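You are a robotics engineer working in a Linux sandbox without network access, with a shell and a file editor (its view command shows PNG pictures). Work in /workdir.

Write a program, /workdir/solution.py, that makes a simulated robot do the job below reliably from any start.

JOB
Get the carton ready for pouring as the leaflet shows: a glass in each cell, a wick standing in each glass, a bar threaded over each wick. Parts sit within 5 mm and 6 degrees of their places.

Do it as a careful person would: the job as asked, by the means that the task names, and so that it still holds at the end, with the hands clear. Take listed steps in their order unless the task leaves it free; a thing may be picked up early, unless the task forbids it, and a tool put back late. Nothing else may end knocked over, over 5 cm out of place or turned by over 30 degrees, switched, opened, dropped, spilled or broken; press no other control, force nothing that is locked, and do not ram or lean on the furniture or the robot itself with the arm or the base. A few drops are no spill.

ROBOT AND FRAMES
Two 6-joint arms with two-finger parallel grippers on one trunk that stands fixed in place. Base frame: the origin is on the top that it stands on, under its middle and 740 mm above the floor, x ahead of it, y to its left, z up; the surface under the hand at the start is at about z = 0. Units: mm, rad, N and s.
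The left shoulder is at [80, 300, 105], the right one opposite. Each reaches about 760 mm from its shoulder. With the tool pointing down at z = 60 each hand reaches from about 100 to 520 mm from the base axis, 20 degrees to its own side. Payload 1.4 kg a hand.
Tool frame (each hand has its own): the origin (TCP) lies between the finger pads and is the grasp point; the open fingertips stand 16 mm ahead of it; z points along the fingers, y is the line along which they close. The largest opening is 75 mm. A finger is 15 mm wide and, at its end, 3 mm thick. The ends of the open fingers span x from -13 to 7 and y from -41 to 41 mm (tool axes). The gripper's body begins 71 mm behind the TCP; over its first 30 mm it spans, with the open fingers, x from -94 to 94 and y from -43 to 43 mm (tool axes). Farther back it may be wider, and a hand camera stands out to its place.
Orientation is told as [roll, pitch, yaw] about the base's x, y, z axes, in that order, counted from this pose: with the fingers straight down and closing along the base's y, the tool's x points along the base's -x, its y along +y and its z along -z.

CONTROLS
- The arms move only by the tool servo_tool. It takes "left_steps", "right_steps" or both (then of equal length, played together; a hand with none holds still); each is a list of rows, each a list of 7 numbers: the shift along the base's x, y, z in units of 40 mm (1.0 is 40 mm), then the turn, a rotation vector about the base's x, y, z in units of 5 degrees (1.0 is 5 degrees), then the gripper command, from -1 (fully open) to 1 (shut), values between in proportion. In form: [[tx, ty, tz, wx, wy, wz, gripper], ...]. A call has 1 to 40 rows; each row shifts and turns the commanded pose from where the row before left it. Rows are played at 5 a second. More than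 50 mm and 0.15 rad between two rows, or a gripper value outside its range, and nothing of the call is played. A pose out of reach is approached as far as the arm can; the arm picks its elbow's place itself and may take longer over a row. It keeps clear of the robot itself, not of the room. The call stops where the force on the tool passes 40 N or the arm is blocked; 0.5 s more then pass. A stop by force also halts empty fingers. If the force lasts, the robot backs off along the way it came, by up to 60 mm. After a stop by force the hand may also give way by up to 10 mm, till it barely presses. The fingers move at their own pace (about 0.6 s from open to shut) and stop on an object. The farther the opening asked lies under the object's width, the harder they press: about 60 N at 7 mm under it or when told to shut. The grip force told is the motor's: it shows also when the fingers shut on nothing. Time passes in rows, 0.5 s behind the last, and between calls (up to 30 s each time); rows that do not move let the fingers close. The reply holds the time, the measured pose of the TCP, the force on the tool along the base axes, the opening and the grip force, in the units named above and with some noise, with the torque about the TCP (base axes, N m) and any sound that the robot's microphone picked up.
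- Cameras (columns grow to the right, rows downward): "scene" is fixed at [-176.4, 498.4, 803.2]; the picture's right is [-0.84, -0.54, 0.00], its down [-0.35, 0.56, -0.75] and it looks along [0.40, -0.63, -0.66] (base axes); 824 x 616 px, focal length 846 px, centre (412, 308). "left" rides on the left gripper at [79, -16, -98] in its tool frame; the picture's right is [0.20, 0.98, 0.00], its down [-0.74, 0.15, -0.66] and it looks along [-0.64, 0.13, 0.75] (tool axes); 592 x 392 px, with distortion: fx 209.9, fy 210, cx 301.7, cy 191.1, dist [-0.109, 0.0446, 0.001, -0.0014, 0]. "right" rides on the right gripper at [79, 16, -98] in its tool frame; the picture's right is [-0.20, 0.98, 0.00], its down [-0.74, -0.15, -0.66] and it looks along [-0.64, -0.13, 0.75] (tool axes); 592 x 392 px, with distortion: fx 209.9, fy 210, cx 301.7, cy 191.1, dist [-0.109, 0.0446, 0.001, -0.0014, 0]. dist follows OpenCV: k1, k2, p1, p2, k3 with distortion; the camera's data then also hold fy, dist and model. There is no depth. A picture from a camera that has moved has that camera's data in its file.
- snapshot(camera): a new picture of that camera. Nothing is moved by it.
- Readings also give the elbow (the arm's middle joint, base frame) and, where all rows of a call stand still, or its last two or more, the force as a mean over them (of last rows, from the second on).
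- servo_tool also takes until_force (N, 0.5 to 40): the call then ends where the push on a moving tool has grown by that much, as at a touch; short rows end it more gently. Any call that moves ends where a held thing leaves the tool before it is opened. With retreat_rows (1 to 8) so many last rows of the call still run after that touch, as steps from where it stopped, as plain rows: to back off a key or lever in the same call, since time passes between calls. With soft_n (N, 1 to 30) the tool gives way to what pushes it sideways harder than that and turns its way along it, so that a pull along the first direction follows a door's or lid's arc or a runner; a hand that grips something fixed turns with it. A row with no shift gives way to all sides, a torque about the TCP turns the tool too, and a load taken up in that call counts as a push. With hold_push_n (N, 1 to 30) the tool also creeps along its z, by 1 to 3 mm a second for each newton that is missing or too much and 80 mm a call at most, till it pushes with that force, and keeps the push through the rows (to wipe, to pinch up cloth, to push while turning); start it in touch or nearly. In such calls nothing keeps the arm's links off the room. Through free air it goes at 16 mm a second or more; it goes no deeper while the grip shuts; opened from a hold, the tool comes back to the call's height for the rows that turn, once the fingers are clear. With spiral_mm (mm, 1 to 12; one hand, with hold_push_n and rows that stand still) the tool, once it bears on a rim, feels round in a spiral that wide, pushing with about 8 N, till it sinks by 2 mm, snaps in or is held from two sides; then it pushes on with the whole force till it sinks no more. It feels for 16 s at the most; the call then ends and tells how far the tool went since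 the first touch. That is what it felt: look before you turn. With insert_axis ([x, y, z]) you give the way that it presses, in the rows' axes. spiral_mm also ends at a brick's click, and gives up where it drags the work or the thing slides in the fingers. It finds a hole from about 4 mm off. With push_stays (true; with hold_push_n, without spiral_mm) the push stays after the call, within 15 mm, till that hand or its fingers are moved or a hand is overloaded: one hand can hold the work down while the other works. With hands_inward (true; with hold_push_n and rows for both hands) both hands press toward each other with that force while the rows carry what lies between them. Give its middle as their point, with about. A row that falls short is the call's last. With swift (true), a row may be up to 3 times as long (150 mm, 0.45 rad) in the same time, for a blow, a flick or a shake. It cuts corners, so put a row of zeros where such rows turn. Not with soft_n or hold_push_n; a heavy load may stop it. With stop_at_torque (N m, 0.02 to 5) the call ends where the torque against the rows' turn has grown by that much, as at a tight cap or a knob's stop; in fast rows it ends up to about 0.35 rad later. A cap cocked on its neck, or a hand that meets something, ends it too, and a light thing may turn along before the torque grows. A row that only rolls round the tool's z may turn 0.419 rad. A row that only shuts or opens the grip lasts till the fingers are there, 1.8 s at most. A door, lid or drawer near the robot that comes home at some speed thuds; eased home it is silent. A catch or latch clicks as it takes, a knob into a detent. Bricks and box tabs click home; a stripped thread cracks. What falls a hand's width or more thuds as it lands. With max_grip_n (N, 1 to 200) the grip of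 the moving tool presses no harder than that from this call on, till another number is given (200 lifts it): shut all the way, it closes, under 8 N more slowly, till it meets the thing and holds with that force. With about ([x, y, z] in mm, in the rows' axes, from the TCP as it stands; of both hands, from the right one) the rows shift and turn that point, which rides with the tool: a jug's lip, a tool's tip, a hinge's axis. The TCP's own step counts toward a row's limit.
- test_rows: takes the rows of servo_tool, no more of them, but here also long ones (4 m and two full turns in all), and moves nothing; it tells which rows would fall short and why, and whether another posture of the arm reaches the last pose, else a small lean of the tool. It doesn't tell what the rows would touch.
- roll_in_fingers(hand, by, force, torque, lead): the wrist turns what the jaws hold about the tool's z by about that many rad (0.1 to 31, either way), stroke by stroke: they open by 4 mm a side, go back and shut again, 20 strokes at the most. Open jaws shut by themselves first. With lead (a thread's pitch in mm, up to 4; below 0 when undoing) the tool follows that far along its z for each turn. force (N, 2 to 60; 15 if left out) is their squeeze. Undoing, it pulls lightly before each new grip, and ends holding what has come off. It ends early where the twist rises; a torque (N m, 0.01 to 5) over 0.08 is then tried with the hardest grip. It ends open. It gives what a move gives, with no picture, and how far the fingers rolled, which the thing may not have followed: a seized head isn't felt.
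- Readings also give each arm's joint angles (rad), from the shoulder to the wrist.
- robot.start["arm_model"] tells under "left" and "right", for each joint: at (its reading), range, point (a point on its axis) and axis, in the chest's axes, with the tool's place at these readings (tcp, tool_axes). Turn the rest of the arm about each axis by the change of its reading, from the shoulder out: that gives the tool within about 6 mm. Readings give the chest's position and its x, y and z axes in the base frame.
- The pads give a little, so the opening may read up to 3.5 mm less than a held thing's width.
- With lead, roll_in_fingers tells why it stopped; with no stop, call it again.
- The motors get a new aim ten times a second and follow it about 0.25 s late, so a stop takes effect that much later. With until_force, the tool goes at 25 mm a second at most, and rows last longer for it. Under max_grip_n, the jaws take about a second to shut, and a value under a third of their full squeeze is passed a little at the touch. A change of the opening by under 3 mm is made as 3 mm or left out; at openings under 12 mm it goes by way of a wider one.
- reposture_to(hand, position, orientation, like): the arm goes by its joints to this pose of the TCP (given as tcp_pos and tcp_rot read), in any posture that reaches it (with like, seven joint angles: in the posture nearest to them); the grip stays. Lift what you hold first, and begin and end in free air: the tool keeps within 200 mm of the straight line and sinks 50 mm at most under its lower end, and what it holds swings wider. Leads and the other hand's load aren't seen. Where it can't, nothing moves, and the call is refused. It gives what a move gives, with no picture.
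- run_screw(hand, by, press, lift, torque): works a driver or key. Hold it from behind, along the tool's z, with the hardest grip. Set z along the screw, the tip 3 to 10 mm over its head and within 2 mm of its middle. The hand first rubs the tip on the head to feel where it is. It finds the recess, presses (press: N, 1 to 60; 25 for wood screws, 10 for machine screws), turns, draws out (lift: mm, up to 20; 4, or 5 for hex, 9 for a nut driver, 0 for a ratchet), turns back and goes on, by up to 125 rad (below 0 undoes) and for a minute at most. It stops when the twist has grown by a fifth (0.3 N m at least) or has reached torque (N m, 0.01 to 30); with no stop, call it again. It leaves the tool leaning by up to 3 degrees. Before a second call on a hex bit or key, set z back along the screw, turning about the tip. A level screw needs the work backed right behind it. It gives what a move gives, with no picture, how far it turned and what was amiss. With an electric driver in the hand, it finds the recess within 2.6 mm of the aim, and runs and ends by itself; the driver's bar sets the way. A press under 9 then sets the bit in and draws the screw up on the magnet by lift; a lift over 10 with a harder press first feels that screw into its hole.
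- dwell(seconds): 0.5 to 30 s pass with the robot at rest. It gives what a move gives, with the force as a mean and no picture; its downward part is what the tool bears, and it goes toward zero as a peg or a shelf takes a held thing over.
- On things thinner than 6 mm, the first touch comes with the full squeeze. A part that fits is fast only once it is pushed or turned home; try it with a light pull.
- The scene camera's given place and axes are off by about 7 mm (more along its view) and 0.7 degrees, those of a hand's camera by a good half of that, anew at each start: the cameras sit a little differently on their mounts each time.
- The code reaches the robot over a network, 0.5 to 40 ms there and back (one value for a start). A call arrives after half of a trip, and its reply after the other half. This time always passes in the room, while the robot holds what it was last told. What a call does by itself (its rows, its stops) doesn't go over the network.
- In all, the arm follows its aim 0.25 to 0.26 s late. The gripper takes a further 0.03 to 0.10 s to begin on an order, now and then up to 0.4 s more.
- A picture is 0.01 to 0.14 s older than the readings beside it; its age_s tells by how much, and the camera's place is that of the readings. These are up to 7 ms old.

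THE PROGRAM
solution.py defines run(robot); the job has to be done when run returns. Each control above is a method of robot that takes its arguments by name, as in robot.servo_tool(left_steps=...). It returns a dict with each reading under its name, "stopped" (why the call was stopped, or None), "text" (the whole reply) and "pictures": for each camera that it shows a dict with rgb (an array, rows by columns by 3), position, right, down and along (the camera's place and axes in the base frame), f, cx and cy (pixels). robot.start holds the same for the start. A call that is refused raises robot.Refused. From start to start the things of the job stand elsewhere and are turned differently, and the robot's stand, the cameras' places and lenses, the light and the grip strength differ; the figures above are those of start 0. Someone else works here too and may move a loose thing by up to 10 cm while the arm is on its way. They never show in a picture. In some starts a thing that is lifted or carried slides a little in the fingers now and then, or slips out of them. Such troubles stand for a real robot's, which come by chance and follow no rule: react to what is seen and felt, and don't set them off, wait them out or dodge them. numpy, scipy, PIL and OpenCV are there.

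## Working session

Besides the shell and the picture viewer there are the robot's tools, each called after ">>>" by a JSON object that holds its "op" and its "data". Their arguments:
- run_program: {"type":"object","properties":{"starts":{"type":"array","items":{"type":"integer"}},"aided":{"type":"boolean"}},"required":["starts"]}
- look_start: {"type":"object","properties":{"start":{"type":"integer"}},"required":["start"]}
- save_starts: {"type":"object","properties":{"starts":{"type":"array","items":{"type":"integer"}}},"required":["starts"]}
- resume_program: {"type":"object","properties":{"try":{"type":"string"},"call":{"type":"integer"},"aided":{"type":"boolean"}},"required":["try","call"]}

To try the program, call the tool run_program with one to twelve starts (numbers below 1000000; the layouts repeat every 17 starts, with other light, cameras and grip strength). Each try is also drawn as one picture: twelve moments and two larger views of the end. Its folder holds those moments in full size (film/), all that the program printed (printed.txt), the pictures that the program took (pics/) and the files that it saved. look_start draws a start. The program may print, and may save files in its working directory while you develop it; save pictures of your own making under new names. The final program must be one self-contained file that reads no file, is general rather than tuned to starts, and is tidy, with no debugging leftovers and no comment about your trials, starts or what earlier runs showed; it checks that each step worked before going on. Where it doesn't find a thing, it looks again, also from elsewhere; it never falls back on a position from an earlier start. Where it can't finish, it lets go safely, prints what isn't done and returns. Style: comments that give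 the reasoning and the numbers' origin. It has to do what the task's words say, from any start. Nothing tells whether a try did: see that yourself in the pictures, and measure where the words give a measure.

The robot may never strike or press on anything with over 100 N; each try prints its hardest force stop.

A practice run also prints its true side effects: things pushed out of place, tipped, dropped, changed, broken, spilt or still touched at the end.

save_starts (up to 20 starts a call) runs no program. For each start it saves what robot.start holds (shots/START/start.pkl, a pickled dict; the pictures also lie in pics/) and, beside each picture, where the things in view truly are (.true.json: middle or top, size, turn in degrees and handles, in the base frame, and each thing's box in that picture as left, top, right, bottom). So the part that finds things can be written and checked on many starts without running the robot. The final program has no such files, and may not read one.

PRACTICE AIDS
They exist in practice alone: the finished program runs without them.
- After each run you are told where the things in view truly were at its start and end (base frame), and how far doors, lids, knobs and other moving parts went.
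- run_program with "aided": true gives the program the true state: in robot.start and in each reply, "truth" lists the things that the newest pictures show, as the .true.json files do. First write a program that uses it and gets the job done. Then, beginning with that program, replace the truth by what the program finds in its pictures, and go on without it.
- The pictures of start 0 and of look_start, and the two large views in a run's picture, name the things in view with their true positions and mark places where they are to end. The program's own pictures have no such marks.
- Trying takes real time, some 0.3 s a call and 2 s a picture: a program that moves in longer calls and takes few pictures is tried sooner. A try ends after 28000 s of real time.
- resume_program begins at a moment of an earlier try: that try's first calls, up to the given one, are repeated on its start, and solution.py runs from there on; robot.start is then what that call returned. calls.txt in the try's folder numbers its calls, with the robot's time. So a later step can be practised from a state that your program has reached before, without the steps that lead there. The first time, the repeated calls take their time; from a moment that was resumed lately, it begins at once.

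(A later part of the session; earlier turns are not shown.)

```bash
cd /workdir; ls; ls dev src; wc -l src/*.py; cat dev/build.sh; cat dev/wrap.py
```

```text
__pycache__
dev
pics
runs
shots
solution.py
src
start0
dev:
an1.py
an2.py
arm0.py
base0.py
build.sh
c1.py
c2.py
cache.py
cam.py
d2.py
dry.py
e1.py
e2.py
e3.py
f1.py
f2.py
g1.py
g2.py
g3.py
g4.py
g5.py
g6.py
g7.py
g8.py
kin.py
load.py
mkviews.py
mont.py
p1.py
p2.py
r1.py
r2.py
r3.py
relog.py
src_012
t1.py
t2.py
t3.py
t4.py
t5.py
t6.py
t7.py
t8.py
t9.py
trk0.py
v1.py
wrap.py
x1.py
x2.py

src:
10_base.py
20_view.py
30_board.py
40_arm.py
50_parts.py
60_room.py
70_job.py
  145 src/10_base.py
  236 src/20_view.py
  103 src/30_board.py
  465 src/40_arm.py
  333 src/50_parts.py
  187 src/60_room.py
  303 src/70_job.py
 1772 total
#!/bin/sh
# build.sh [dev]
cd /workdir
first=1; : > solution.py
for f in src/*.py; do
  python3 - "$f" >> solution.py <<'PY'
import sys
print(open(sys.argv[1]).read().rstrip()+"\n\n")
PY
done
python3 - <<'PY'
s=open('/workdir/solution.py').read().rstrip()+"\n"; open('/workdir/solution.py','w').write(s)
PY
[ "$1" = dev ] && cat dev/wrap.py >> solution.py
python3 -m py_compile solution.py && wc -l solution.py


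# ---- development wrapper ----
import pickle, time, traceback
np.set_printoptions(precision=1, suppress=True, linewidth=200)
_run = run
TRACE = []
_print = print
def print(*a, **k):
    TRACE.append(' '.join(map(str, a)))
    if not TRACE[-1].startswith(('  ', 'Stock', 'glass [', 'wick [', 'bar [', 'glass to', 'wick to', 'bar to', 'Found')) or '!!' in TRACE[-1]: _print(TRACE[-1][:200])
class Logged:
    def __init__(s, robot):
        s.r = robot; s.start = robot.start; s.Refused = robot.Refused; s.log = [('start', {}, robot.start)]
        s.truth = robot.start.get('truth'); s.clock = 0
    def __getattr__(s, name):
        def call(**k):
            r = getattr(s.r, name)(**k)
            keep = dict(r)
            if r.get('pictures'):
                keep['pictures'] = {c: dict(p, rgb=None, png=cv2.imencode('.png', np.asarray(p['rgb']))[1]) for c, p in r['pictures'].items()}
            s.log.append((name, k, keep)); s.clock = r.get('clock', s.clock)
            if name == 'snapshot': s.truth = r.get('truth')
            if r.get('stopped'): print('  !! call', len(s.log) - 1, 'stopped:', r['stopped'])
            if 'sound' in r and r['sound']: print('  !! call', len(s.log) - 1, 'sound', r['sound'])
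            return r
        return call
NAMES = {'glass': 'petal glass', 'wick': 'long wick', 'bar': 'centring bar'}
_fit = Part.track
VERBOSE = True
def fit_logged(self, view, *a, **k):
    before = self.frame.copy(); self.moved = False
    ok = _fit(self, view, *a, **k)
    if VERBOSE:
        T = [t for t in ROBOT.truth or [] if t['name'] == NAMES[str(self)]]
        C = [t for t in (ROBOT.truth or []) + (ROBOT.start.get('truth') or []) if t['name'] == 'pouring carton']
        txt = ''
        if T and C:
            P = np.array([t['centre'] for t in T]) - np.array(C[0]['centre']) * [1, 1, 0]; i = np.argmin(length(P - self.place))
            txt = 'err %s true tilt %d yaw %d' % (self.place - P[i], T[i]['tilt'], T[i]['yaw'])
        TRACE.append('    #%d %s %s %.2f at %s moved %s tilt %.0f yaw %.0f %s' % (len(ROBOT.log) - 1, self, ('MOVED' if self.moved else 'ok') if ok else 'LOST', self.share, self.place, self.place - before[:3, 3], np.degrees(tilt_of(self.frame)), np.degrees(heading_of(self.frame)), txt))
    return ok
Part.track = fit_logged
_settle = Arm.settle
def settle_logged(self, goal, limits, point=np.zeros(3)):
    n = len(ROBOT.log); m0 = self.miss(goal, (1, 1, .01), point)[0]
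    _settle(self, goal, limits, point)
    m, w = self.miss(goal, limits, point)
    TRACE.append('      settle %s calls %d from %s to %s worst %.1f' % (limits, len(ROBOT.log) - n, m0, self.miss(goal, (1, 1, .01), point)[0], w))
Arm.settle = settle_logged
def run(robot):
    global ROBOT
    ROBOT = Logged(robot); t = time.process_time()
    try: _run(ROBOT)
    except Exception: TRACE.append(traceback.format_exc()); _print(TRACE[-1][-600:])
    finally:
        print('calls', len(ROBOT.log), 'pictures', sum(l[0] == 'snapshot' for l in ROBOT.log), 'clock', ROBOT.clock, 'cpu %.0f' % (time.process_time() - t))
        if 'Replay' not in type(robot).__name__:
            pickle.dump(ROBOT.log, open('log.pkl', 'wb')); open('trace.txt', 'w').write('\n'.join(TRACE) + '\n')
```

```bash
cd /workdir; cat src/10_base.py src/20_view.py
```

```text
"""Gets the carton ready for pouring: four glasses, then four wicks, then four bars.

The arms read several millimetres and degrees off, while a bar's hole clears its wick by only
2 mm.  So the hand cameras do the measuring: every picture is located against the edges of the
work board and the carton, and these fixes keep an error model of each arm up to date.  Each part
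is then measured where it lies, once more in the fingers, and again where it was put.

Lengths are in mm and angles in rad.  Places are told in the board's frame: the origin is on the
table under the board's middle, x points to the leaflet, y away from the rack of bars, z up.
"""

import itertools

import cv2
import numpy as np
from scipy.spatial.transform import Rotation

# ------------------------------------------------------------------------------------------------
# Geometry.  A frame is a 4 x 4 matrix; a step is a shift and a rotation vector in outer axes.
# All helpers also take stacks of them.
# ------------------------------------------------------------------------------------------------

X, Y, Z = np.eye(3)


class Trouble(Exception):
    """A step did not work out; the text tells why."""


def turn(vector):
    vector = np.asarray(vector, float)
    return Rotation.from_rotvec(vector.reshape(-1, 3)).as_matrix().reshape(vector.shape + (3,))


def turn_vector(matrix):
    return Rotation.from_matrix(matrix.reshape(-1, 3, 3)).as_rotvec().reshape(matrix.shape[:-1])


def frame_of(rotation=np.eye(3), place=(0, 0, 0)):
    rotation, place = np.asarray(rotation, float), np.asarray(place, float)
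    frame = np.zeros(np.broadcast_shapes(rotation.shape[:-2], place.shape[:-1]) + (4, 4))
    frame[..., :3, :3], frame[..., :3, 3], frame[..., 3, 3] = rotation, place, 1
    return frame


def axes_frame(axes, place):
    """The frame with these three rounded axes, made square again."""
    return frame_of(turn(turn_vector(np.array(axes, float).T)), place)


def spun(angle, place=(0, 0, 0)):
    return frame_of(turn(np.multiply.outer(angle, Z)), place)


def shifted(frame, shift):
    return frame_of(frame[..., :3, :3], frame[..., :3, 3] + shift)


def stepped(frame, step):
    return frame_of(turn(step[..., 3:]) @ frame[..., :3, :3], frame[..., :3, 3] + step[..., :3])


def step_between(start, end):
    spin = turn_vector(end[..., :3, :3] @ np.swapaxes(start[..., :3, :3], -1, -2))
    return np.concatenate([end[..., :3, 3] - start[..., :3, 3], spin], -1)


def carried(frame, points):
    """Points given in a frame, told in the outer one."""
    return points @ np.swapaxes(frame[..., :3, :3], -1, -2) + frame[..., None, :3, 3]


def inverse(frame):
    return np.linalg.inv(frame)


def length(vectors):
    return np.linalg.norm(vectors, axis=-1)


def unit(vectors):
    return vectors / (length(vectors)[..., None] + 1e-12)


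def grid(*ranges):
    return np.stack(np.meshgrid(*ranges, indexing="ij"), -1).reshape(-1, len(ranges)).astype(float)


def ring(radius, z, count):
    angle = np.arange(count) * 2 * np.pi / count
    return np.stack([radius * np.cos(angle), radius * np.sin(angle), z + 0 * angle], -1)


def tilt_of(frame):
    return np.arccos(np.clip(frame[..., 2, 2], -1, 1))


def heading_of(frame):
    return np.arctan2(frame[..., 1, 0], frame[..., 0, 0])


class Solid:
    """A box with these half sizes, or a cone (half height, lower and upper radius) along z.

    A cone with a wall thickness is a tube.
    """

    def __init__(self, frame, size, cone=False, wall=np.inf):
        self.frame, self.size, self.cone, self.wall = frame, np.array(size, float), cone, wall

    @classmethod
    def between(cls, low, high):
        return cls(frame_of(place=np.add(low, high) / 2), np.subtract(high, low) / 2)

    def distance(self, points):
        local = (points - self.frame[:3, 3]) @ self.frame[:3, :3]
        if self.cone:
            half, lower, upper = self.size
            outside = np.hypot(local[..., 0], local[..., 1]) - np.interp(local[..., 2], [-half, half], [lower, upper])
            beyond = np.stack([np.maximum(outside, -outside - self.wall), np.abs(local[..., 2]) - half], -1)
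        else:
            beyond = np.abs(local) - self.size
        return length(np.maximum(beyond, 0)) + np.minimum(beyond.max(-1), 0)

    def hides(self, eye, points):
        """Which of the points lie behind this solid (a cone counts as a cylinder)."""
        start = (eye - self.frame[:3, 3]) @ self.frame[:3, :3]
        ray = (points - eye) @ self.frame[:3, :3] + 1e-9
        if self.cone:
            half, radius = self.size[0], self.size[1:].max()
            flat = (ray[..., :2] ** 2).sum(-1)
            middle = -(ray[..., :2] @ start[:2]) / flat
            spread = np.sqrt(np.maximum(middle ** 2 - (start[:2] @ start[:2] - radius ** 2) / flat, 0))
            one = np.stack([middle - spread, (-half - start[2]) / ray[..., 2]], -1)
            other = np.stack([middle + spread, (half - start[2]) / ray[..., 2]], -1)
        else:
            one, other = (-self.size - start) / ray, (self.size - start) / ray
        enters, leaves = np.minimum(one, other).max(-1), np.maximum(one, other).min(-1)
        hidden = (enters < leaves) & (enters < 0.997) & (leaves > 0)
        if np.isfinite(self.wall):
            # One can look into a tube by its end.
            hidden &= (one[..., 0] > enters - 1e-9) | (other[..., 0] < np.minimum(leaves + 1e-9, 1))
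        return hidden


# ------------------------------------------------------------------------------------------------
# Pictures, and fitting known outlines to them
# ------------------------------------------------------------------------------------------------

class Edges:
    """Points on edges, with the edge's direction and the side on which the channel is higher.

    In the channel "colour" any change counts.  With ridge, the points lie on a thin line that is
    higher than both of its sides.  A soft edge is known only to so many mm.
    """

    def __init__(self, points, along, high, channel="warm", ridge=False, soft=0):
        self.points = np.asarray(points, float)
        self.along = np.broadcast_to(along, self.points.shape)
        self.high = np.broadcast_to(high, self.points.shape)
        self.kind = self.channel, self.ridge, self.soft = channel, ridge, soft

    @classmethod
    def line(cls, start, end, high, spacing, trim=2.5, **kind):
        start, end = np.array(start, float), np.array(end, float)
        span = length(end - start)
        places = np.linspace(trim, span - trim, max(2, int(span / spacing)))
        return cls(start + np.outer(places, unit(end - start)), unit(end - start), high, **kind)

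    @classmethod
    def loop(cls, corners, inward, spacing, **kind):
        """A level polygon, given anticlockwise; inward is 1 if its inside is higher, else -1."""
        corners = np.array(corners, float)
        return cls.join([cls.line(a, b, inward * np.cross(Z, unit(b - a)), spacing, **kind)
                         for a, b in zip(corners, np.roll(corners, -1, 0))])

    @classmethod
    def join(cls, parts):
        return cls(*(np.concatenate([getattr(part, name) for part in parts])
                     for name in ("points", "along", "high")), *parts[0].kind)

    def placed(self, frame):
        rotation = frame[:3, :3].T
        return Edges(carried(frame, self.points), self.along @ rotation, self.high @ rotation, *self.kind)

    def only(self, keep):
        return Edges(self.points[keep], self.along[keep], self.high[keep], *self.kind)


def rectangle(x0, x1, y0, y1, z):
    return [(x0, y0, z), (x1, y0, z), (x1, y1, z), (x0, y1, z)]


class View:
    """One picture with its camera's frame; `covered` marks the pixels of the camera's own hand."""

    def __init__(self, picture, frame):
        self.rgb = np.asarray(picture["rgb"])
        self.focal = np.array([picture["f"], picture.get("fy", picture["f"])])
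        self.centre = np.array([picture["cx"], picture["cy"]])
        self.distortion = np.asarray(picture.get("dist", np.zeros(5)), float)
        self.frame = frame
        self.covered = np.zeros(self.rgb.shape[:2], np.uint8)
        self.channels = {}

    @property
    def eye(self):
        return self.frame[:3, 3]

    def pixels(self, local):
        """Where points given in the camera's own axes appear; those behind it land far outside."""
        depth = np.maximum(local[..., 2], 1e-3)
        x, y = np.clip(local[..., 0] / depth, -4, 4), np.clip(local[..., 1] / depth, -4, 4)
        x = np.where(local[..., 2] < 10, 4, x)
        k1, k2, p1, p2, k3 = self.distortion
        r2 = x * x + y * y
        gain = 1 + r2 * (k1 + r2 * (k2 + r2 * k3))
        bent = [x * gain + 2 * p1 * x * y + p2 * (r2 + 2 * x * x),
                y * gain + p1 * (r2 + 2 * y * y) + 2 * p2 * x * y]
        return np.stack(bent, -1) * self.focal + self.centre

    def project(self, points):
        return self.pixels((points - self.eye) @ self.frame[:3, :3])

    def sample(self, image, pixels):
        """Bilinear samples of an image, or of the channel with that name."""
        image = self.channels[image] if isinstance(image, str) else image
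        count = pixels.size // 2
        # cv2.remap wants a map of under 32767 columns and rows.
        flat = np.zeros((count // 1024 + 1, 1024, 2), np.float32)
        flat.reshape(-1, 2)[:count] = pixels.reshape(-1, 2)
        values = cv2.remap(image, flat, None, cv2.INTER_LINEAR, borderMode=cv2.BORDER_REPLICATE)
        return values.reshape((-1,) + image.shape[2:])[:count].reshape(pixels.shape[:-1] + image.shape[2:])

    def shows(self, pixels, margin=3):
        height, width = self.covered.shape
        inside = ((pixels >= margin) & (pixels <= [width - 1 - margin, height - 1 - margin])).all(-1)
        return inside & (self.sample(self.covered, pixels) == 0)

    def cover(self, points, margin):
        """Marks the convex outline of these points, widened by so many pixels, as hidden."""
        pixels = np.clip(self.project(points), -2000, 2000)
        outline = cv2.convexHull(np.round(pixels).astype(np.int32))
        cv2.fillConvexPoly(self.covered, outline, 1)
        if margin:
            cv2.polylines(self.covered, [outline], True, 1, 2 * margin)

    def balance(self, grey):
        """Makes the channels, with colours told as multiples of the board's dark grey.

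        That takes out exposure and colour cast.  Edges are sought in linear light (gamma 2.2),
        in which the lens's blur does not shift them.
        """
        red, green, blue = np.moveaxis(self.rgb / np.asarray(grey, np.float32), -1, 0).astype(np.float32)
        total = red + green + blue + 0.3
        wood, teal = (cv2.GaussianBlur(1.5 * excess / total, (0, 0), 0.8) for excess in (red - blue, green - red))

        # Highlights streak a glass; closing the gaps leaves only its outline.
        body = cv2.morphologyEx(teal, cv2.MORPH_CLOSE, cv2.getStructuringElement(cv2.MORPH_ELLIPSE, (7, 7)))

        def thin(image, size):
            return cv2.morphologyEx(image, cv2.MORPH_TOPHAT, np.ones((size, size), np.uint8))

        def likeness(image, low, high, blur):
            return cv2.GaussianBlur(np.clip((image - low) / (high - low), 0, 1), (0, 0), blur)

        self.channels = {
            "warm": (red ** 2.2 - blue ** 2.2) / 2.2,
            "light": ((red + green + blue) / 3) ** 2.2 / 2.2,
            "colour": np.dstack([red, green, blue]) ** 2.2 / 2.2,
            "grey": (red + green + blue) / 3,
            "blue": blue,
            "pale": blue ** 2.2 / 2.2,
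            "wood": wood,
            "teal": 4 * np.clip(body, -0.02, 0.07),
            # From 0 to 1, how much a pixel looks like each thing.  Glass reads 0.1 to 0.2 in teal and
            # its rim 0.3 to 0.8 over its sides in blue; a wick reads 1 over its sides; a bar reads 2
            # to 2.5 in green, the table 1.5; paper reads 2.5 in blue.
            "glass": likeness(body, 0.02, 0.08, 1),
            "rim": likeness(thin(blue, 5), 0.12, 0.4, 1) * likeness(teal, -0.04, 0.02, 1),
            "wick": likeness(cv2.dilate(thin(np.minimum(red, 2 * blue - red), 9), None), 0.3, 0.7, 0.7),
            "bar": likeness(np.minimum(green, 12 * wood), 1.4, 2, 1),
            "paper": likeness(blue, 1.4, 2, 1),
        }

    def measure(self, edges, reach, solids=()):
        """Seeks each visible edge point up to `reach` pixels to either side.

        Returns the points, how many pixels the edge moves per mm that they move, how many pixels
        off it was found, a weight from 0 (no edge there) to 1, and whether it is soft.  For a
        soft edge a "pixel" is as wide as its doubt.
        """
        pixels = self.project(edges.points)
        seen = self.shows(pixels, 4)
        for solid in solids:
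            seen &= ~solid.hides(self.eye, edges.points)
        edges, pixels = edges.only(seen), pixels[seen]
        slope = (self.project(edges.points[:, None] + 0.1 * np.eye(3)) - pixels[:, None]) / 0.1
        along = unit(np.einsum("ni,nij->nj", edges.along, slope))
        across = along[:, ::-1] * [-1, 1]
        across *= np.where(np.einsum("ni,nij,nj->n", edges.high, slope, across) < 0, -1, 1)[:, None]
        slope = np.einsum("nij,nj->ni", slope, across)
        coarse = np.hypot(1, edges.soft * length(slope))[:, None]
        offsets = np.arange(-reach - 2, reach + 2.01, 0.5)
        spots = (pixels[:, None, None] + offsets[:, None, None] * (coarse * across)[:, None, None]
                 + np.array([-1.2, 0, 1.2])[:, None] * along[:, None, None])
        profile = self.sample(edges.channel, spots).mean(2)
        if edges.ridge:
            response = profile[:, 4:-4] - (profile[:, :-8] + profile[:, 8:]) / 2
        else:
            response = profile[:, 6:-2] - profile[:, 2:-6]
        rising = np.ones(response.shape[:2])
        if response.ndim == 3:
            rising, response = np.sign(response.sum(2)), length(response) / np.sqrt(3)
        offsets = offsets[4:-4]
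        best = np.argmax(response * (1 - 0.3 * (offsets / reach) ** 2), 1)
        inner = np.clip(best, 1, len(offsets) - 2)
        before, peak, after = (response[np.arange(len(best)), inner + k] for k in (-1, 0, 1))
        vertex = 0.5 * (before - after) / np.minimum(before - 2 * peak + after, -1e-6)
        # A bright side blooms by about 0.2 px.  The grain makes steps of up to 0.06.
        found = offsets[inner] + 0.5 * np.clip(vertex, -1, 1) + (0 if edges.ridge else 0.2 * rising[np.arange(len(best)), best])
        weight = np.clip((peak - 0.06) / 0.2, 0, 1) * (best == inner)
        return edges.points, slope / coarse, found, weight, np.full(len(found), edges.soft > 0)


# Neighbouring edge points err alike (bevels, shading), so each counts as 0.6 px off, about three
# times their scatter.
EDGE_ERROR = 0.6


class Fit:
    """The frame that brings outlines and pictures together, kept near an expected frame.

    `observe(frame, reach)` gives a list of View.measure results; `spread` is the covariance of
    the step from the expected frame.  With camera, the frame is the viewer's and the edges stand
    still.  `share` is the part of the visible outline that was found in its place.
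    """

    def __init__(self, observe, expected, spread, reaches, start=None, camera=False):
        self.frame = expected if start is None else start
        prior = np.linalg.inv(spread)
        for reach in reaches:
            points, slope, found, strength, soft = map(np.concatenate, zip(*observe(self.frame, reach)))
            effect = np.hstack([slope, np.cross(points - self.frame[:3, 3], slope)]) * (-1 if camera else 1)
            pull = prior @ step_between(self.frame, expected)
            step = np.zeros(6)
            for scale in np.maximum(reach / np.array([1, 1.7, 3, 5]), 0.6):
                weight = strength / (1 + ((found - effect @ step) / scale) ** 2) ** 2 / EDGE_ERROR ** 2
                self.information = effect.T @ (weight[:, None] * effect)
                step = np.linalg.solve(self.information + prior, effect.T @ (weight * found) + pull)
            self.frame = stepped(self.frame, step)
        rest = found - effect @ step
        there = (np.abs(rest) < 1) & (strength > 0.2)
        self.count = there.sum()
        self.share = max(there[~soft].sum() / max((~soft).sum(), 10), 0.8 * there[soft].sum() / max(soft.sum(), 16))
        self.shares = there[~soft].mean() if (~soft).any() else 0, there[soft].mean() if soft.any() else 0, soft.sum()
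        self.spread = np.linalg.inv(self.information + prior)
        # What the pictures say by themselves; the weak extra term keeps unseen directions still.
        self.scatter = np.linalg.inv(self.information + np.diag([1e-3] * 3 + [10] * 3))
        self.unbiased = stepped(self.frame, self.scatter @ effect.T @ (weight * rest))


def spread_of(shift, spin, rotation=np.eye(3)):
    """The covariance of a step with these standard deviations along and about the given axes."""
    both = np.kron(np.eye(2), rotation)
    deviations = np.concatenate([np.broadcast_to(shift, 3), np.broadcast_to(spin, 3)])
    return both @ np.diag(deviations ** 2.0) @ both.T


def climb(score, spread, rounds=6, count=300):
    """The step that scores best, by drawing steps and narrowing in on the best tenth of them."""
    chance = np.random.default_rng(0)
    prior, middle = np.linalg.inv(spread), np.zeros(len(spread))
    for _ in range(rounds):
        steps = chance.multivariate_normal(middle, spread, count, method="cholesky")
        merit = score(steps) - 0.5 * np.einsum("ni,ij,nj->n", steps, prior, steps)
        best = steps[np.argsort(-merit)[:count // 10]]
        middle, spread = best.mean(0), np.cov(best.T) + 0.15 * spread
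    return middle
```

```bash
cd /workdir; cat src/30_board.py src/40_arm.py
```

```text
# ------------------------------------------------------------------------------------------------
# The work board and what is fixed on it.  Sizes were measured in the hand cameras' pictures;
# outlines are those of the flat top faces, which bevels make up to 0.8 mm smaller.
# ------------------------------------------------------------------------------------------------

BOARD_TOP = 13.0
MAT = np.array([155.1, 375.5])              # half sizes of the grey face; a 5 mm wooden rim follows
CELLS = [-93.0, -31.0, 31.0, 93.0]          # y of the 51 mm cells' middles
CELL_FLOOR = 16.0
CARTON_TOP = 46.0
RAIL_TOP = 25.0

TABLE = Solid.between((-900, -1200, -50), (900, 1200, 0))
BOARD = Solid.between((-160, -380, -50), (160, 380, BOARD_TOP))
CARTON = Solid.between((-29.2, -122.1, 0), (29.2, 122.1, CARTON_TOP - 0.5))
STOPS = [Solid.between((-40, -87, 0), (40, 87, 20)), Solid.between((-22, -135, 0), (22, 135, 26.5))]
RAILS = [Solid.between((-114, y - 3.2, 0), (114, y + 3.2, RAIL_TOP - 0.8)) for y in (-325.2, -265.2)]

BOLD_EDGES = Edges.join([Edges.loop(rectangle(-MAT[0], MAT[0], -MAT[1], MAT[1], BOARD_TOP), -1, 6),
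                         Edges.loop(rectangle(-29.22, 29.22, -122.15, 122.15, CARTON_TOP), 1, 4)])
ALL_EDGES = Edges.join(
    [BOLD_EDGES]
    + [Edges.loop(rectangle(-25.8, 25.8, max(y - 26.35, -118.8), min(y + 26.35, 118.8), 45.8), -1, 5)
       for y in CELLS]
    + [Edges.loop(rectangle(-114.2, 114.2, y - 3.2, y + 3.2, 24.5), 1, 5) for y in (-325.2, -265.2)]
    + [Edges.line((40.1 * s, -85, 20.4), (40.1 * s, 85, 20.4), -s * X, 5) for s in (-1, 1)]
    + [Edges.line((-22, 135 * s, 26.85), (22, 135 * s, 26.85), -s * Y, 4) for s in (-1, 1)])


def wood_pattern():
    """Points just inside and outside the board's and the carton's outline: 1 on wood, -1 on grey."""
    loops = [(rectangle(-149, 149, -369, 369, BOARD_TOP), 14, -1), (rectangle(-163, 163, -383, 383, 8), 14, 1),
             (rectangle(-22, 22, -116, 116, 44), 6, 1), (rectangle(-52, 52, -146, 146, 20), 8, -1),
             (rectangle(-100, 100, -325, -265, RAIL_TOP), 12, 1), (rectangle(-100, 100, 265, 325, RAIL_TOP), 12, -1)]
    points = [Edges.loop(corners, 1, spacing).points for corners, spacing, _ in loops]
    return np.concatenate(points), np.concatenate([np.full(len(p), loop[2]) for p, loop in zip(points, loops)])


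PATTERN, PATTERN_SIGN = wood_pattern()


def board_grey(view):
    """The colour of the board's grey face in this view, or None if too little of it shows."""
    pixels = view.project(grid(np.linspace(-140, 140, 30), np.linspace(-360, 360, 70), [BOARD_TOP]))
    colours = view.sample(cv2.blur(view.rgb, (5, 5)), pixels[view.shows(pixels)]).astype(float)
    neutral = np.abs(colours[:, :2] - colours[:, 2:]).max(1, initial=0) < 0.1 * colours.sum(1)
    colours = colours[neutral & (colours.sum(1) > 90) & (colours.sum(1) < 400)]
    return np.median(colours, 0) if len(colours) > 40 else None


def pattern_score(view, frames, blur):
    """How well the pattern of wood and grey fits if the camera had each of these frames."""
    # Wood reads 0.3 to 0.45 in its channel, the grey face 0.
    wood = cv2.GaussianBlur(np.clip(view.channels["wood"] / 0.28, 0, 1) - 0.5, (0, 0), blur)
    pixels = view.pixels(carried(inverse(frames), PATTERN))
    return (view.sample(wood, pixels) * view.shows(pixels)) @ PATTERN_SIGN


def locate_camera(view, spread, solids):
    """Fits the view's camera frame to the board's edges; `spread` tells how far off it may be."""
    expected = view.frame

    def observe(frame, reach):
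        view.frame = frame
        # The closely spaced edges would be mistaken for each other in a wide search.
        return [view.measure(BOLD_EDGES if reach > 3 else ALL_EDGES, reach, [CARTON] + solids)]

    start, reaches = None, (4, 3, 2, 2)
    doubt = view.focal[0] * np.sqrt(np.trace(spread[:3, :3]) / view.eye[2] ** 2 + np.trace(spread[3:, 3:]))
    if doubt > 4:
        start = stepped(expected, climb(lambda steps: pattern_score(view, stepped(expected, steps), 2) / 2, spread))
        reaches = (8, 5) + reaches
    fit = Fit(observe, expected, spread, reaches, start, camera=True)
    fit.good = fit.count >= 40 and fit.share > 0.55
    view.frame = fit.frame if fit.good else expected
    return fit


def find_board(picture):
    """The scene camera's view, located on the board, and the robot's base in the board's frame."""
    given = axes_frame([picture[name] for name in ("right", "down", "along")], picture["position"])
    view = View(picture, given)
    view.balance((70, 70, 70))
    # The board lies somewhere before the robot, with the rack on its right-hand side.
    places = grid(np.arange(200, 520, 14), np.arange(-400, 260, 14), np.radians(np.arange(-40, 41, 4)))
    boards = spun(places[:, 2], places * [1, 1, 0])
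    scores = np.concatenate([pattern_score(view, inverse(part) @ given, 3) for part in np.array_split(boards, 20)])
    view.frame = inverse(boards[np.argmax(scores)]) @ given
    grey = board_grey(view)
    if grey is None:
        raise Trouble("the scene camera does not show the work board")
    view.balance(grey)
    # The board's doubt (12 mm, 2 degrees) swings the camera round it; its own is 7 mm, 0.7 degrees.
    swing = np.eye(6)
    swing[:3, 3:] = np.cross(np.eye(3), view.eye).T
    spread = swing @ spread_of((12, 12, 1), (0.002, 0.002, 0.035)) @ swing.T + spread_of(10, 0.012)
    locate_camera(view, spread, [])
    board = given @ inverse(view.frame)
    # The board lies flat, so its middle is slid along the line of sight on to the table.
    sight = board[:3, 3] - given[:3, 3]
    return view, inverse(spun(heading_of(board), board[:3, 3] - sight * board[2, 3] / sight[2]))


# ------------------------------------------------------------------------------------------------
# The arms
# ------------------------------------------------------------------------------------------------

JOINTS = [0, 1, 3, 4, 5, 6]                 # the third of the seven readings is no joint
WIDEST = 75.0
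TOOL_DOWN = np.diag([-1.0, 1.0, -1.0])

# A finger is a triangular plate, triangulated from its own camera at several openings.  By the
# tool's z: the x of its back edge, and its thickness at its front edge, which is at x = 7.2.
FINGER_Z = [-60, -49, -37, -22.5, -14, -4.5, 4, 10, 15.7]
FINGER_BACK = [-85, -70, -56, -40, -32, -23.3, -15.3, -10, -5]
FINGER_THICKNESS = [25, 20.4, 15.5, 9.6, 6.6, 4.7, 3.3, 2.5, 2]
FINGER_FRONT = 7.2


def finger_points(gap, side, spacing=7.0, top=-60):
    points = []
    for z in np.arange(FINGER_Z[-1], top - 1, -spacing):
        back, thickness = np.interp(z, FINGER_Z, FINGER_BACK), np.interp(z, FINGER_Z, FINGER_THICKNESS)
        across = np.linspace(back, FINGER_FRONT, 2 + int((FINGER_FRONT - back) / (2 * spacing)))
        points.append(grid(across, side * (gap / 2 + np.array([0, thickness])), [z]))
    return np.concatenate(points)


def finger_edges(gap):
    """The fingers' outline as their camera sees it: front outer edge, back inner edge and tip."""
    parts = []
    for side in (-1, 1):
        z = np.arange(-46, 11, 2.0)
        outer = np.stack([FINGER_FRONT + 0 * z, side * (gap / 2 + np.interp(z, FINGER_Z, FINGER_THICKNESS)), z], 1)
        z = np.arange(-15, 11, 1.2)
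        inner = np.stack([np.interp(z, FINGER_Z, FINGER_BACK), side * (gap / 2 + np.interp(z, [-17, 4], [1.4, 0.4])), z], 1)
        tip = grid([5.2], side * (gap / 2 + np.linspace(0.9, 1.3, 6)), [15.2])
        parts += [Edges(outer, np.gradient(outer, axis=0), side * Y, "light"),
                  Edges(inner, np.gradient(inner, axis=0), -side * Y, "light"), Edges(tip, Y, X + Z, "light")]
    return Edges.join(parts)


# The error model of an arm: (name, expected values, standard deviations), as found by fitting it
# to some hundred located pictures.
#   base     step of the whole arm, on top of the scene camera's idea of it
#   zero     offsets of the joints' readings
#   mount    step of the camera on the hand, in tool axes
#   sag      give of the joints per N m of weight
#   lean     play of the joints that the weight takes up
#   play     play of the joints that a change of direction takes up
ERRORS = [("base", [0, 0, -1, 0, -0.014, 0], [22, 18, 4, 0.006, 0.007, 0.025]),
          ("zero", [0] * 6, [0.01, 0.008, 0.02, 0.05, 0.025, 0.03]),
          ("mount", [0] * 6, [3.5, 3.5, 3.5, 0.006, 0.006, 0.006]),
          ("sag", [0, 0.0008, 0.001, 0.009, 0.01, 0], [1e-5, 0.0004, 0.002, 0.004, 0.004, 1e-5]),
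          ("lean", [0, 0, 0, 0.004, 0.001, 0], [1e-5, 0.001, 1e-5, 0.005, 0.002, 1e-5]),
          ("play", [0.0027, 0.001, 0.001, 0.0013, 0.0023, 0.005], [0.001, 0.0007, 0.001, 0.001, 0.0015, 0.005])]
EXPECTED_ERRORS = np.concatenate([row[1] for row in ERRORS])
ERROR_DEVIATIONS = np.concatenate([row[2] for row in ERRORS])
# What that model leaves unexplained in each joint.
JOINT_SCATTER = np.array([1.0, 0.7, 0.7, 1.0, 1.5, 2.5]) * 1e-3
# Rough masses (kg) of the links from the upper arm on; the fitted sag sets their scale.
LINK_MASSES = np.array([0.7, 1.0, 0.5, 0.4, 0.7])
# How far the command must lead each joint before it slides, and how far off it then comes to rest.
FRICTION = np.array([5.5, 16, 13, 11.5, 9, 9]) * 1e-3
LANDING_SCATTER = 2.5e-3


class Linkage:
    """Where an arm's tool truly is at given joint readings, learnt from located pictures."""

    def __init__(self, start, side, base):
        model = start["arm_model"][side]
        chest = frame_of(place=start["chest position"])
        self.zero_at = np.array(model["at"])[JOINTS]
        self.limits = np.array(model["range"])[JOINTS].T
        self.points = carried(chest, np.array(model["point"])[JOINTS])
        self.axes = unit(np.array(model["axis"])[JOINTS])
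        self.tool = chest @ axes_frame(model["tool_axes"], model["tcp"])
        picture = start["pictures"][side]
        camera = axes_frame([picture[name] for name in ("right", "down", "along")], picture["position"])
        self.given_mount = inverse(self.tool) @ camera
        self.given_base = base
        self.errors = EXPECTED_ERRORS.copy()
        self.doubt = np.diag(ERROR_DEVIATIONS ** 2)
        self.fixes = []
        self.mount_fix = None

    @property
    def base(self):
        """The robot's base in the board's frame, as this arm has it."""
        foot = frame_of(place=self.points[0])
        return self.given_base @ stepped(foot, self.errors[:6]) @ inverse(foot)

    @property
    def mount(self):
        return stepped(self.given_mount, self.errors[12:18])

    @property
    def play(self):
        return np.maximum(self.errors[30:], 1e-3)

    def chain(self, joints, base=np.eye(4)):
        """The tool's frame, and a point and the axis of each joint, for a faultless arm."""
        angles = joints - self.zero_at
        rotations = turn(angles[..., None] * self.axes)
        links = frame_of(rotations, self.points - np.einsum("...jab,jb->...ja", rotations, self.points))
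        frame, points, axes = np.broadcast_to(base, angles.shape[:-1] + (4, 4)), [], []
        for j in range(6):
            points.append(frame[..., :3, :3] @ self.points[j] + frame[..., :3, 3])
            axes.append(frame[..., :3, :3] @ self.axes[j])
            frame = frame @ links[..., j, :, :]
        return frame @ self.tool, np.stack(points, -2), np.stack(axes, -2)

    def joint_terms(self, joints, slack):
        """What sag, lean and play are multiplied with; slack is -1 to 1, by the way last turned."""
        tool, points, axes = self.chain(joints)
        hand = carried(tool, np.array([[-40.0, 0, -85]]))
        centres = np.concatenate([(points[..., 1:5, :] + points[..., 2:, :]) / 2, hand], -2)
        # Joint j bears the links from its own on.
        weights = np.triu(np.ones((6, 5)), -1) * LINK_MASSES * 9.81e-3
        lever = weights @ centres - weights.sum(1)[:, None] * points
        torque = (np.cross(lever, -Z) * axes).sum(-1)
        return torque, np.tanh(torque / 0.03), -slack + 0 * torque

    def true_chain(self, joints, slack=0):
        zero, sag, lean, play = self.errors[6:12], *self.errors[18:].reshape(3, 6)
        torque, side, lag = self.joint_terms(joints, slack)
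        return self.chain(joints + zero + sag * torque + lean * side + play * lag, self.base)

    @staticmethod
    def effects(points, axes, place):
        """The step at `place` per rad of each joint, as columns."""
        return np.swapaxes(np.concatenate([np.cross(axes, place[..., None, :] - points), axes], -1), -1, -2)

    def camera(self, joints, slack):
        """The camera's frame, its step per unit of each error, and the covariance of the rest."""
        tool, points, axes = self.true_chain(joints, slack)
        frame = tool @ self.mount
        effects = self.effects(points, axes, frame[..., :3, 3])
        whole = np.zeros(effects.shape)
        whole[..., :3, :3] = whole[..., 3:, 3:] = self.given_base[:3, :3]
        lever = frame[..., None, :3, 3] - points[..., :1, :]
        whole[..., :3, 3:] = np.swapaxes(np.cross(self.given_base[:3, :3].T, lever), -1, -2)
        mount = np.zeros(effects.shape)
        mount[..., :3, :3] = mount[..., 3:, 3:] = tool[..., :3, :3]
        terms = [effects * term[..., None, :] for term in self.joint_terms(joints, slack)]
        rest = (effects * JOINT_SCATTER ** 2) @ np.swapaxes(effects, -1, -2) + spread_of(0.25, 0.0007)
        return frame, np.concatenate([whole, effects, mount] + terms, -1), rest

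    def learn(self):
        """Fits the error model to all fixes; one that disagrees with the rest loses its weight."""
        if not self.fixes:
            return
        joints, slack, seen, information = map(np.array, zip(*self.fixes))
        for _ in range(3):
            frames, effects, rest = self.camera(joints, slack)
            weights = information - information @ np.linalg.solve(information + np.linalg.inv(rest), information)
            misses = step_between(frames, seen)
            squares = np.einsum("ni,nij,nj->n", misses, weights, misses)
            weights /= 1 + squares[:, None, None] / (3 * max(np.median(squares), 6))
            normal = np.diag(ERROR_DEVIATIONS ** -2) + np.einsum("nia,nib->ab", effects, weights @ effects)
            pull = ((EXPECTED_ERRORS - self.errors) / ERROR_DEVIATIONS ** 2
                    + np.einsum("nia,nij,nj->a", effects, weights, misses))
            if self.mount_fix:
                mount, weight = self.mount_fix
                normal[12:18, 12:18] += weight
                pull[12:18] += weight @ step_between(self.mount, mount)
            self.doubt = np.linalg.inv(normal)
            self.errors = self.errors + self.doubt @ pull

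    def solve(self, frames, seed=None):
        """Joint readings that bring the tool to these frames, and how far (rad) they stay from the
        joints' ends; that is negative where a frame is out of reach."""
        if seed is None:
            # Elbow up, hand down, and the arm turned toward the frame.
            way = (inverse(self.base) @ frames)[..., :3, 3] - self.points[0]
< truncated lines 277-287 >
...         back = np.swapaxes(effects, -1, -2)
            step = np.linalg.solve(back @ effects + 100 * np.eye(6), back @ miss[..., None])[..., 0]
            step /= np.maximum(np.abs(step).max(-1, keepdims=True) / 0.5, 1)
            joints = np.clip(joints + step, *self.limits)
        return joints, np.where(length(miss) < 0.5, self.room(joints), -1.0)

    def room(self, joints):
        """How far (rad) the joints are from their ends.

        The true stops lie 0.035 rad beyond the told range, less the reading's offset.  The arm is
        straight at an elbow reading of 0.3; near that, a few mm of error in its reach make the
        elbow and wrist truly stand far from where they are read.
        """
        low, high = self.limits + [[-0.035], [0.035]] - self.errors[6:12]
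        room = np.minimum(joints - np.maximum(low, self.limits[0]), np.minimum(high, self.limits[1]) - joints)
        bend = np.maximum(joints[..., 2] - 0.3, 0.01)
        return np.min([room.min(-1), bend - 0.28, high[3] - joints[..., 3] - 0.03 / bend], 0)


class Arm:
    """One arm with its gripper and camera: its state, and moves that allow for its friction."""

    def __init__(self, robot, side, base):
        self.robot, self.side = robot, side
        self.linkage = Linkage(robot.start, side, base)
        self.joints, self.slack = self.linkage.zero_at.copy(), np.zeros(6)
        self.read(robot.start)
        self.aim = self.linkage.chain(self.joints)[0]       # the pose last commanded
        self.lead = np.array([-FRICTION, FRICTION])         # for turning down, and up
        self.grip = -1.0
        self.held = None                                    # the part in the fingers,
        self.hold = None                                    # and its frame in the tool's
        self.grey = (70, 70, 70)
        self.last_fix = None
        self.lens = View(robot.start["pictures"][side], np.eye(4))
        self.cover_hand(self.lens, WIDEST)

    def read(self, reply):
        """Takes the joints from a reply; they are rounded to 0.1 degrees, the TCP is finer."""
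        joints = np.array(reply[self.side + "_joint angles"])[JOINTS]
        told = frame_of(Rotation.from_euler("xyz", reply[self.side + "_tcp_rot"]).as_matrix() @ TOOL_DOWN,
                        reply[self.side + "_tcp_pos"])
        tool, points, axes = self.linkage.chain(joints)
        weight = 6e-4 / np.array([0.1] * 3 + [8e-4] * 3)
        effects = self.linkage.effects(points, axes, tool[:3, 3]) * weight[:, None]
        joints += np.linalg.solve(effects.T @ effects + np.eye(6), effects.T @ (step_between(tool, told) * weight))
        self.slack = np.clip(self.slack + (joints - self.joints) / self.linkage.play, -1, 1)
        self.joints, self.gap = joints, reply[self.side + "_finger_gap"]

    def correction(self, place):
        """What the last picture showed beyond the error model; it holds near where it was taken."""
        if self.last_fix is None:
            return np.eye(4)
        modelled, seen = self.last_fix
        trust = np.exp(-(length(place - modelled[:3, 3]) / 120) ** 2)
        return stepped(modelled, trust * step_between(modelled, seen)) @ inverse(modelled)

    @property
    def tool(self):
        frame = self.linkage.true_chain(self.joints, self.slack)[0]
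        return self.correction(frame[:3, 3]) @ frame

    def solve(self, frames):
        """Like Linkage.solve, for frames near the present one."""
        place = frames.reshape(-1, 4, 4)[-1, :3, 3]
        return self.linkage.solve(inverse(self.correction(place)) @ frames, self.joints)

    def send(self, rows, **options):
        reply = self.robot.servo_tool(**{self.side + "_steps": rows}, **options)
        self.read(reply)
        if reply["stopped"]:
            self.aim = self.linkage.chain(self.joints)[0]
            raise Trouble(f"the {self.side} arm stopped: {reply['stopped']}")

    def play_rows(self, commands):
        """Plays these joint commands, one a row; rows too long for the controller are split."""
        rows = []
        for frame in self.linkage.chain(np.array(commands))[0]:
            step = step_between(self.aim, frame)
            parts = int(max(length(step[:3]) / 48, length(step[3:]) / 0.145)) + 1
            row = np.concatenate([step[:3] / 40, np.degrees(step[3:]) / 5]) / parts
            rows += [row.tolist() + [self.grip]] * parts
            self.aim = frame
        for first in range(0, len(rows), 40):
            self.send(rows[first:first + 40])

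    def follow(self, path, pace):
        """Goes through these joint readings at about `pace` mm a row.

        A joint sticks until its command leads it by its friction.  So each joint that has to turn
        gets that lead at once, and loses it again at the end, so that it does not creep on.
        """
        knots = np.vstack([self.joints, path])
        tools = self.linkage.chain(knots)[0]
        spans = np.maximum(length(np.diff(tools[:, :3, 3], axis=0)), 250 * np.abs(np.diff(knots, axis=0)).max(1))
        marks = np.concatenate([[0], np.cumsum(spans + 1e-6)])
        # Half speed in the first and last row eases the start and the stop.
        speeds = np.ones(int(marks[-1] / pace) + 2)
        speeds[[0, -1]] = 0.5
        times = np.concatenate([[0], np.cumsum(speeds)]) / speeds.sum() * marks[-1]
        wanted = np.stack([np.interp(times, marks, column) for column in knots.T], 1)
        ways = np.sign(np.diff(wanted, axis=0)) * (np.ptp(wanted, axis=0) > 1e-3)
        ways = np.vstack([ways[:1], ways, ways[-1:], 0 * ways[-1:]])
        wanted = np.vstack([wanted, wanted[-1], wanted[-1]])
        self.play_rows(wanted + self.lead.mean(0) + ways * np.diff(self.lead, axis=0) / 2)
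        # The friction changes with the posture; what each joint fell short tells how.
        for j in np.flatnonzero(ways[-2]):
            self.lead[int(ways[-2, j] > 0), j] += 0.3 * np.clip(wanted[-1, j] - self.joints[j], -0.012, 0.012)

    def glide(self, goal, pace=6):
        """Moves the tool to a frame near by, along a straight line."""
        start = self.tool
        step = step_between(start, goal)
        shares = np.linspace(0, 1, 2 + int(length(step[:3]) / 10))[1:]
        path, room = self.solve(stepped(start, np.outer(shares, step)))
        if room.min() < 0:
            raise Trouble(f"the {self.side} arm cannot reach there")
        self.follow(path, pace)

    def miss(self, goal, limits, point):
        """The step from a point of the tool to where it is in the goal frame, in multiples of the
        limits (level, in height, and in angle), and the largest of the three."""
        at = frame_of(place=point)
        miss = step_between(self.tool @ at, goal @ at) / np.repeat(limits, [2, 1, 3])
        return miss, max(length(miss[:2]), abs(miss[2]), length(miss[3:]))

    def settle(self, goal, limits, point=np.zeros(3)):
        """Brings a point of the tool to where it is in the goal frame, within the limits if it can.

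        Every joint that moves comes to rest a little off, so each try turns only those that help
        more than that.
        """
        if self.miss(goal, (5, 5, 0.08), point)[1] > 1:
            self.glide(goal)
        scale = 1 / np.repeat(limits, [2, 1, 3])
        for _ in range(6):
            miss, worst = self.miss(goal, limits, point)
            if worst < 1:
                return
            at, (_, points, axes) = self.tool @ frame_of(place=point), self.linkage.true_chain(self.joints, self.slack)
            effects = self.linkage.effects(points, axes, at[:3, 3]) * scale[:, None]
            choices = []
            for moving in list(itertools.product((False, True), repeat=6))[1:]:
                chosen, step = effects[:, list(moving)], np.zeros(6)
                step[list(moving)] = np.linalg.lstsq(chosen, miss, rcond=None)[0]
                cost = length(miss - effects @ step) ** 2 + (chosen ** 2).sum() * (0.5 * LANDING_SCATTER) ** 2
                choices.append((cost, step))
            step = min(choices, key=lambda choice: choice[0])[1]
            # A joint that reverses has to cross its play before the link follows.
            step += (np.sign(step) - self.slack) * self.linkage.play * (step != 0)
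            self.follow([self.joints + step], 4)

    def lower(self, height, point):
        """Brings a point of the tool to this height by the shoulder alone.

        The other joints stay stuck, and near the shoulder's height its arc is all but plumb, so
        this is the truest way down that the arm has.
        """
        place, (_, points, axes) = carried(self.tool, point[None])[0], self.linkage.true_chain(self.joints)
        rise = self.linkage.effects(points, axes, place)[2, 1]
        self.follow([self.joints + np.eye(6)[1] * (height - place[2]) / rise], 3)

    def open_to(self, gap, **options):
        """Works the fingers, and waits till they have come to rest."""
        grip = float(np.clip(1 - 2 * gap / WIDEST, -1, 1))
        if grip != self.grip:
            self.grip = grip
            for _ in range(4):
                before = self.gap
                self.send([[0] * 6 + [grip]], **options)
                if min(abs(self.gap - before), abs(self.gap - gap)) < 0.6:
                    break

    def body(self, joints, gap):
        """Balls (centres and radii) that enclose the hand, wrist and forearm at these readings."""
        tool, points, _ = self.linkage.true_chain(joints)
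        camera = self.linkage.mount[:3, 3]
        fingers = np.concatenate([finger_points(gap, side) for side in (-1, 1)])
        # The slide under the fingers is 100 x 125 mm when open; the camera is a 20 mm cube on a rod.
        slide = grid(np.linspace(-82, -4, 5), np.linspace(-1, 1, 6) * max(38, gap / 2 + 14), [-70, -90])
        rod = np.linspace(camera + [6, 0, -7], [-15, 0, -135], 6)
        motor = grid([-44], [0], [-120, -150, -180])
        forearm = points[..., 3:4, :] + np.linspace(0, 1, 6)[:, None] * (points[..., 2:3, :] - points[..., 3:4, :])
        centres = [carried(tool, np.concatenate([fingers, slide, rod, motor])), points[..., 4:5, :], forearm]
        # All but the fingers are padded by 4 mm.
        radii = np.repeat([0, 17, 22, 13, 40, 42, 46], [len(fingers), len(slide), 1, 5, 3, 1, 6])
        return np.concatenate(centres, -2), radii

    @property
    def shoulder(self):
        return self.linkage.true_chain(self.joints)[1][1]

    @property
    def column(self):
        """The arm's foot with the shoulder on it."""
        return Solid(self.linkage.base @ frame_of(place=self.linkage.points[0] * [1, 1, 0] + 75 * Z), (75, 52, 52), True)

    @property
    def solids(self):
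        """The whole arm, roughly, for the other one to keep clear of."""
        tool, points, _ = self.linkage.true_chain(self.joints)
        links = [Solid(frame_of(turn(np.arccos(unit(b - a)[2]) * unit(np.cross(Z, b - a))), (a + b) / 2),
                       (length(b - a) / 2 + 50, 60, 60), True) for a, b in (points[1:3], points[2:4])]
        return [self.column, Solid(tool @ frame_of(place=(0, 0, -92)), (95, 66, 108))] + links

    def raised(self, tools, height, pivots):
        """These frames lifted and tipped as the shoulder alone would, but with the pivots going straight up.

        The wrist cannot bend enough to point straight down above z = 125; this way it need not.
        """
        way = (pivots - self.shoulder) * [1, 1, 0]
        height = np.asarray(height, float)[..., None]
        tipped = turn(np.cross(way, Z) * height / length(way)[..., None] ** 2)
        return frame_of(tipped, pivots + height * Z) @ frame_of(place=-pivots) @ tools

    def snapshot(self):
        """A new view from this hand, at the frame that the error model expects."""
        picture = self.robot.snapshot(camera=self.side)["pictures"][self.side]
        view = View(picture, self.linkage.camera(self.joints, self.slack)[0])
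        view.joints, view.slack, view.gap = self.joints.copy(), self.slack.copy(), self.gap
        return view

    def cover_hand(self, view, gap):
        tool = view.frame @ inverse(self.linkage.mount)
        view.covered[:] = 0
        # Until the fingers have been seen, the camera's 4 mm doubt shifts them by up to 14 px.
        margin = 2 if self.linkage.mount_fix else 14
        for side in (-1, 1):
            for top, bottom in ((-15, 16), (-60, -12)):
                points = finger_points(gap, side, 3.0, top)
                view.cover(carried(tool, points[points[:, 2] < bottom]), margin)
        view.cover(carried(tool, grid([-94, 4], [-66, 66], [-57, -100])), margin)

    def locate(self, view, solids):
        """Locates one of this hand's views on the board, and learns from it; tells if it could."""
        linkage = self.linkage
        view.frame, effects, rest = linkage.camera(view.joints, view.slack)
        self.cover_hand(view, view.gap)
        grey = board_grey(view)
        self.grey = self.grey if grey is None else grey
        view.balance(self.grey)
        fit = view.fit = locate_camera(view, effects @ linkage.doubt @ effects.T + 2 * rest, solids)
        if fit.good:
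            linkage.fixes.append((view.joints, view.slack, fit.unbiased, fit.information))
            linkage.learn()
        view.tool = view.frame @ inverse(linkage.mount)
        self.last_fix = (linkage.true_chain(view.joints, view.slack)[0], view.tool) if fit.good else None
        return fit.good

    def find_fingers(self, views):
        """Measures the camera's place on the hand by the open fingers' outline in these views.

        The fingers are dark and stand still in the picture, so the brightest that each pixel ever
        was shows them against a light ground.
        """
        linkage, view = self.linkage, views[-1]
        kept = view.frame, view.covered, view.channels
        grey = np.max([each.channels["grey"] for each in views], 0)
        view.channels, view.covered = {"light": np.minimum(grey, 1.8) ** 2.2 / 2.2}, 0 * view.covered
        edges = finger_edges(view.gap)
        dark = cv2.GaussianBlur(np.clip(1.4 - grey, -0.3, 0.3), (0, 0), 1.5)
        spread = np.diag(ERROR_DEVIATIONS[12:18] ** 2)

        def score(steps):
            mounts = inverse(stepped(linkage.given_mount, steps))
            inside, outside = (view.sample(dark, view.pixels(carried(mounts, edges.points + k * unit(edges.high))))
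                               for k in (-1.5, 1.5))
            return (inside - outside).sum(1)

        def observe(frame, reach):
            view.frame = frame
            return [view.measure(edges, reach)]

        start = stepped(linkage.given_mount, climb(score, spread))
        fit = Fit(observe, linkage.given_mount, spread, (4, 3, 2, 2), start, camera=True)
        view.frame, view.covered, view.channels = kept
        self.finger_fit = fit
        if fit.share > 0.7:
            linkage.mount_fix = (fit.unbiased, fit.information)
        return fit.share > 0.7
```

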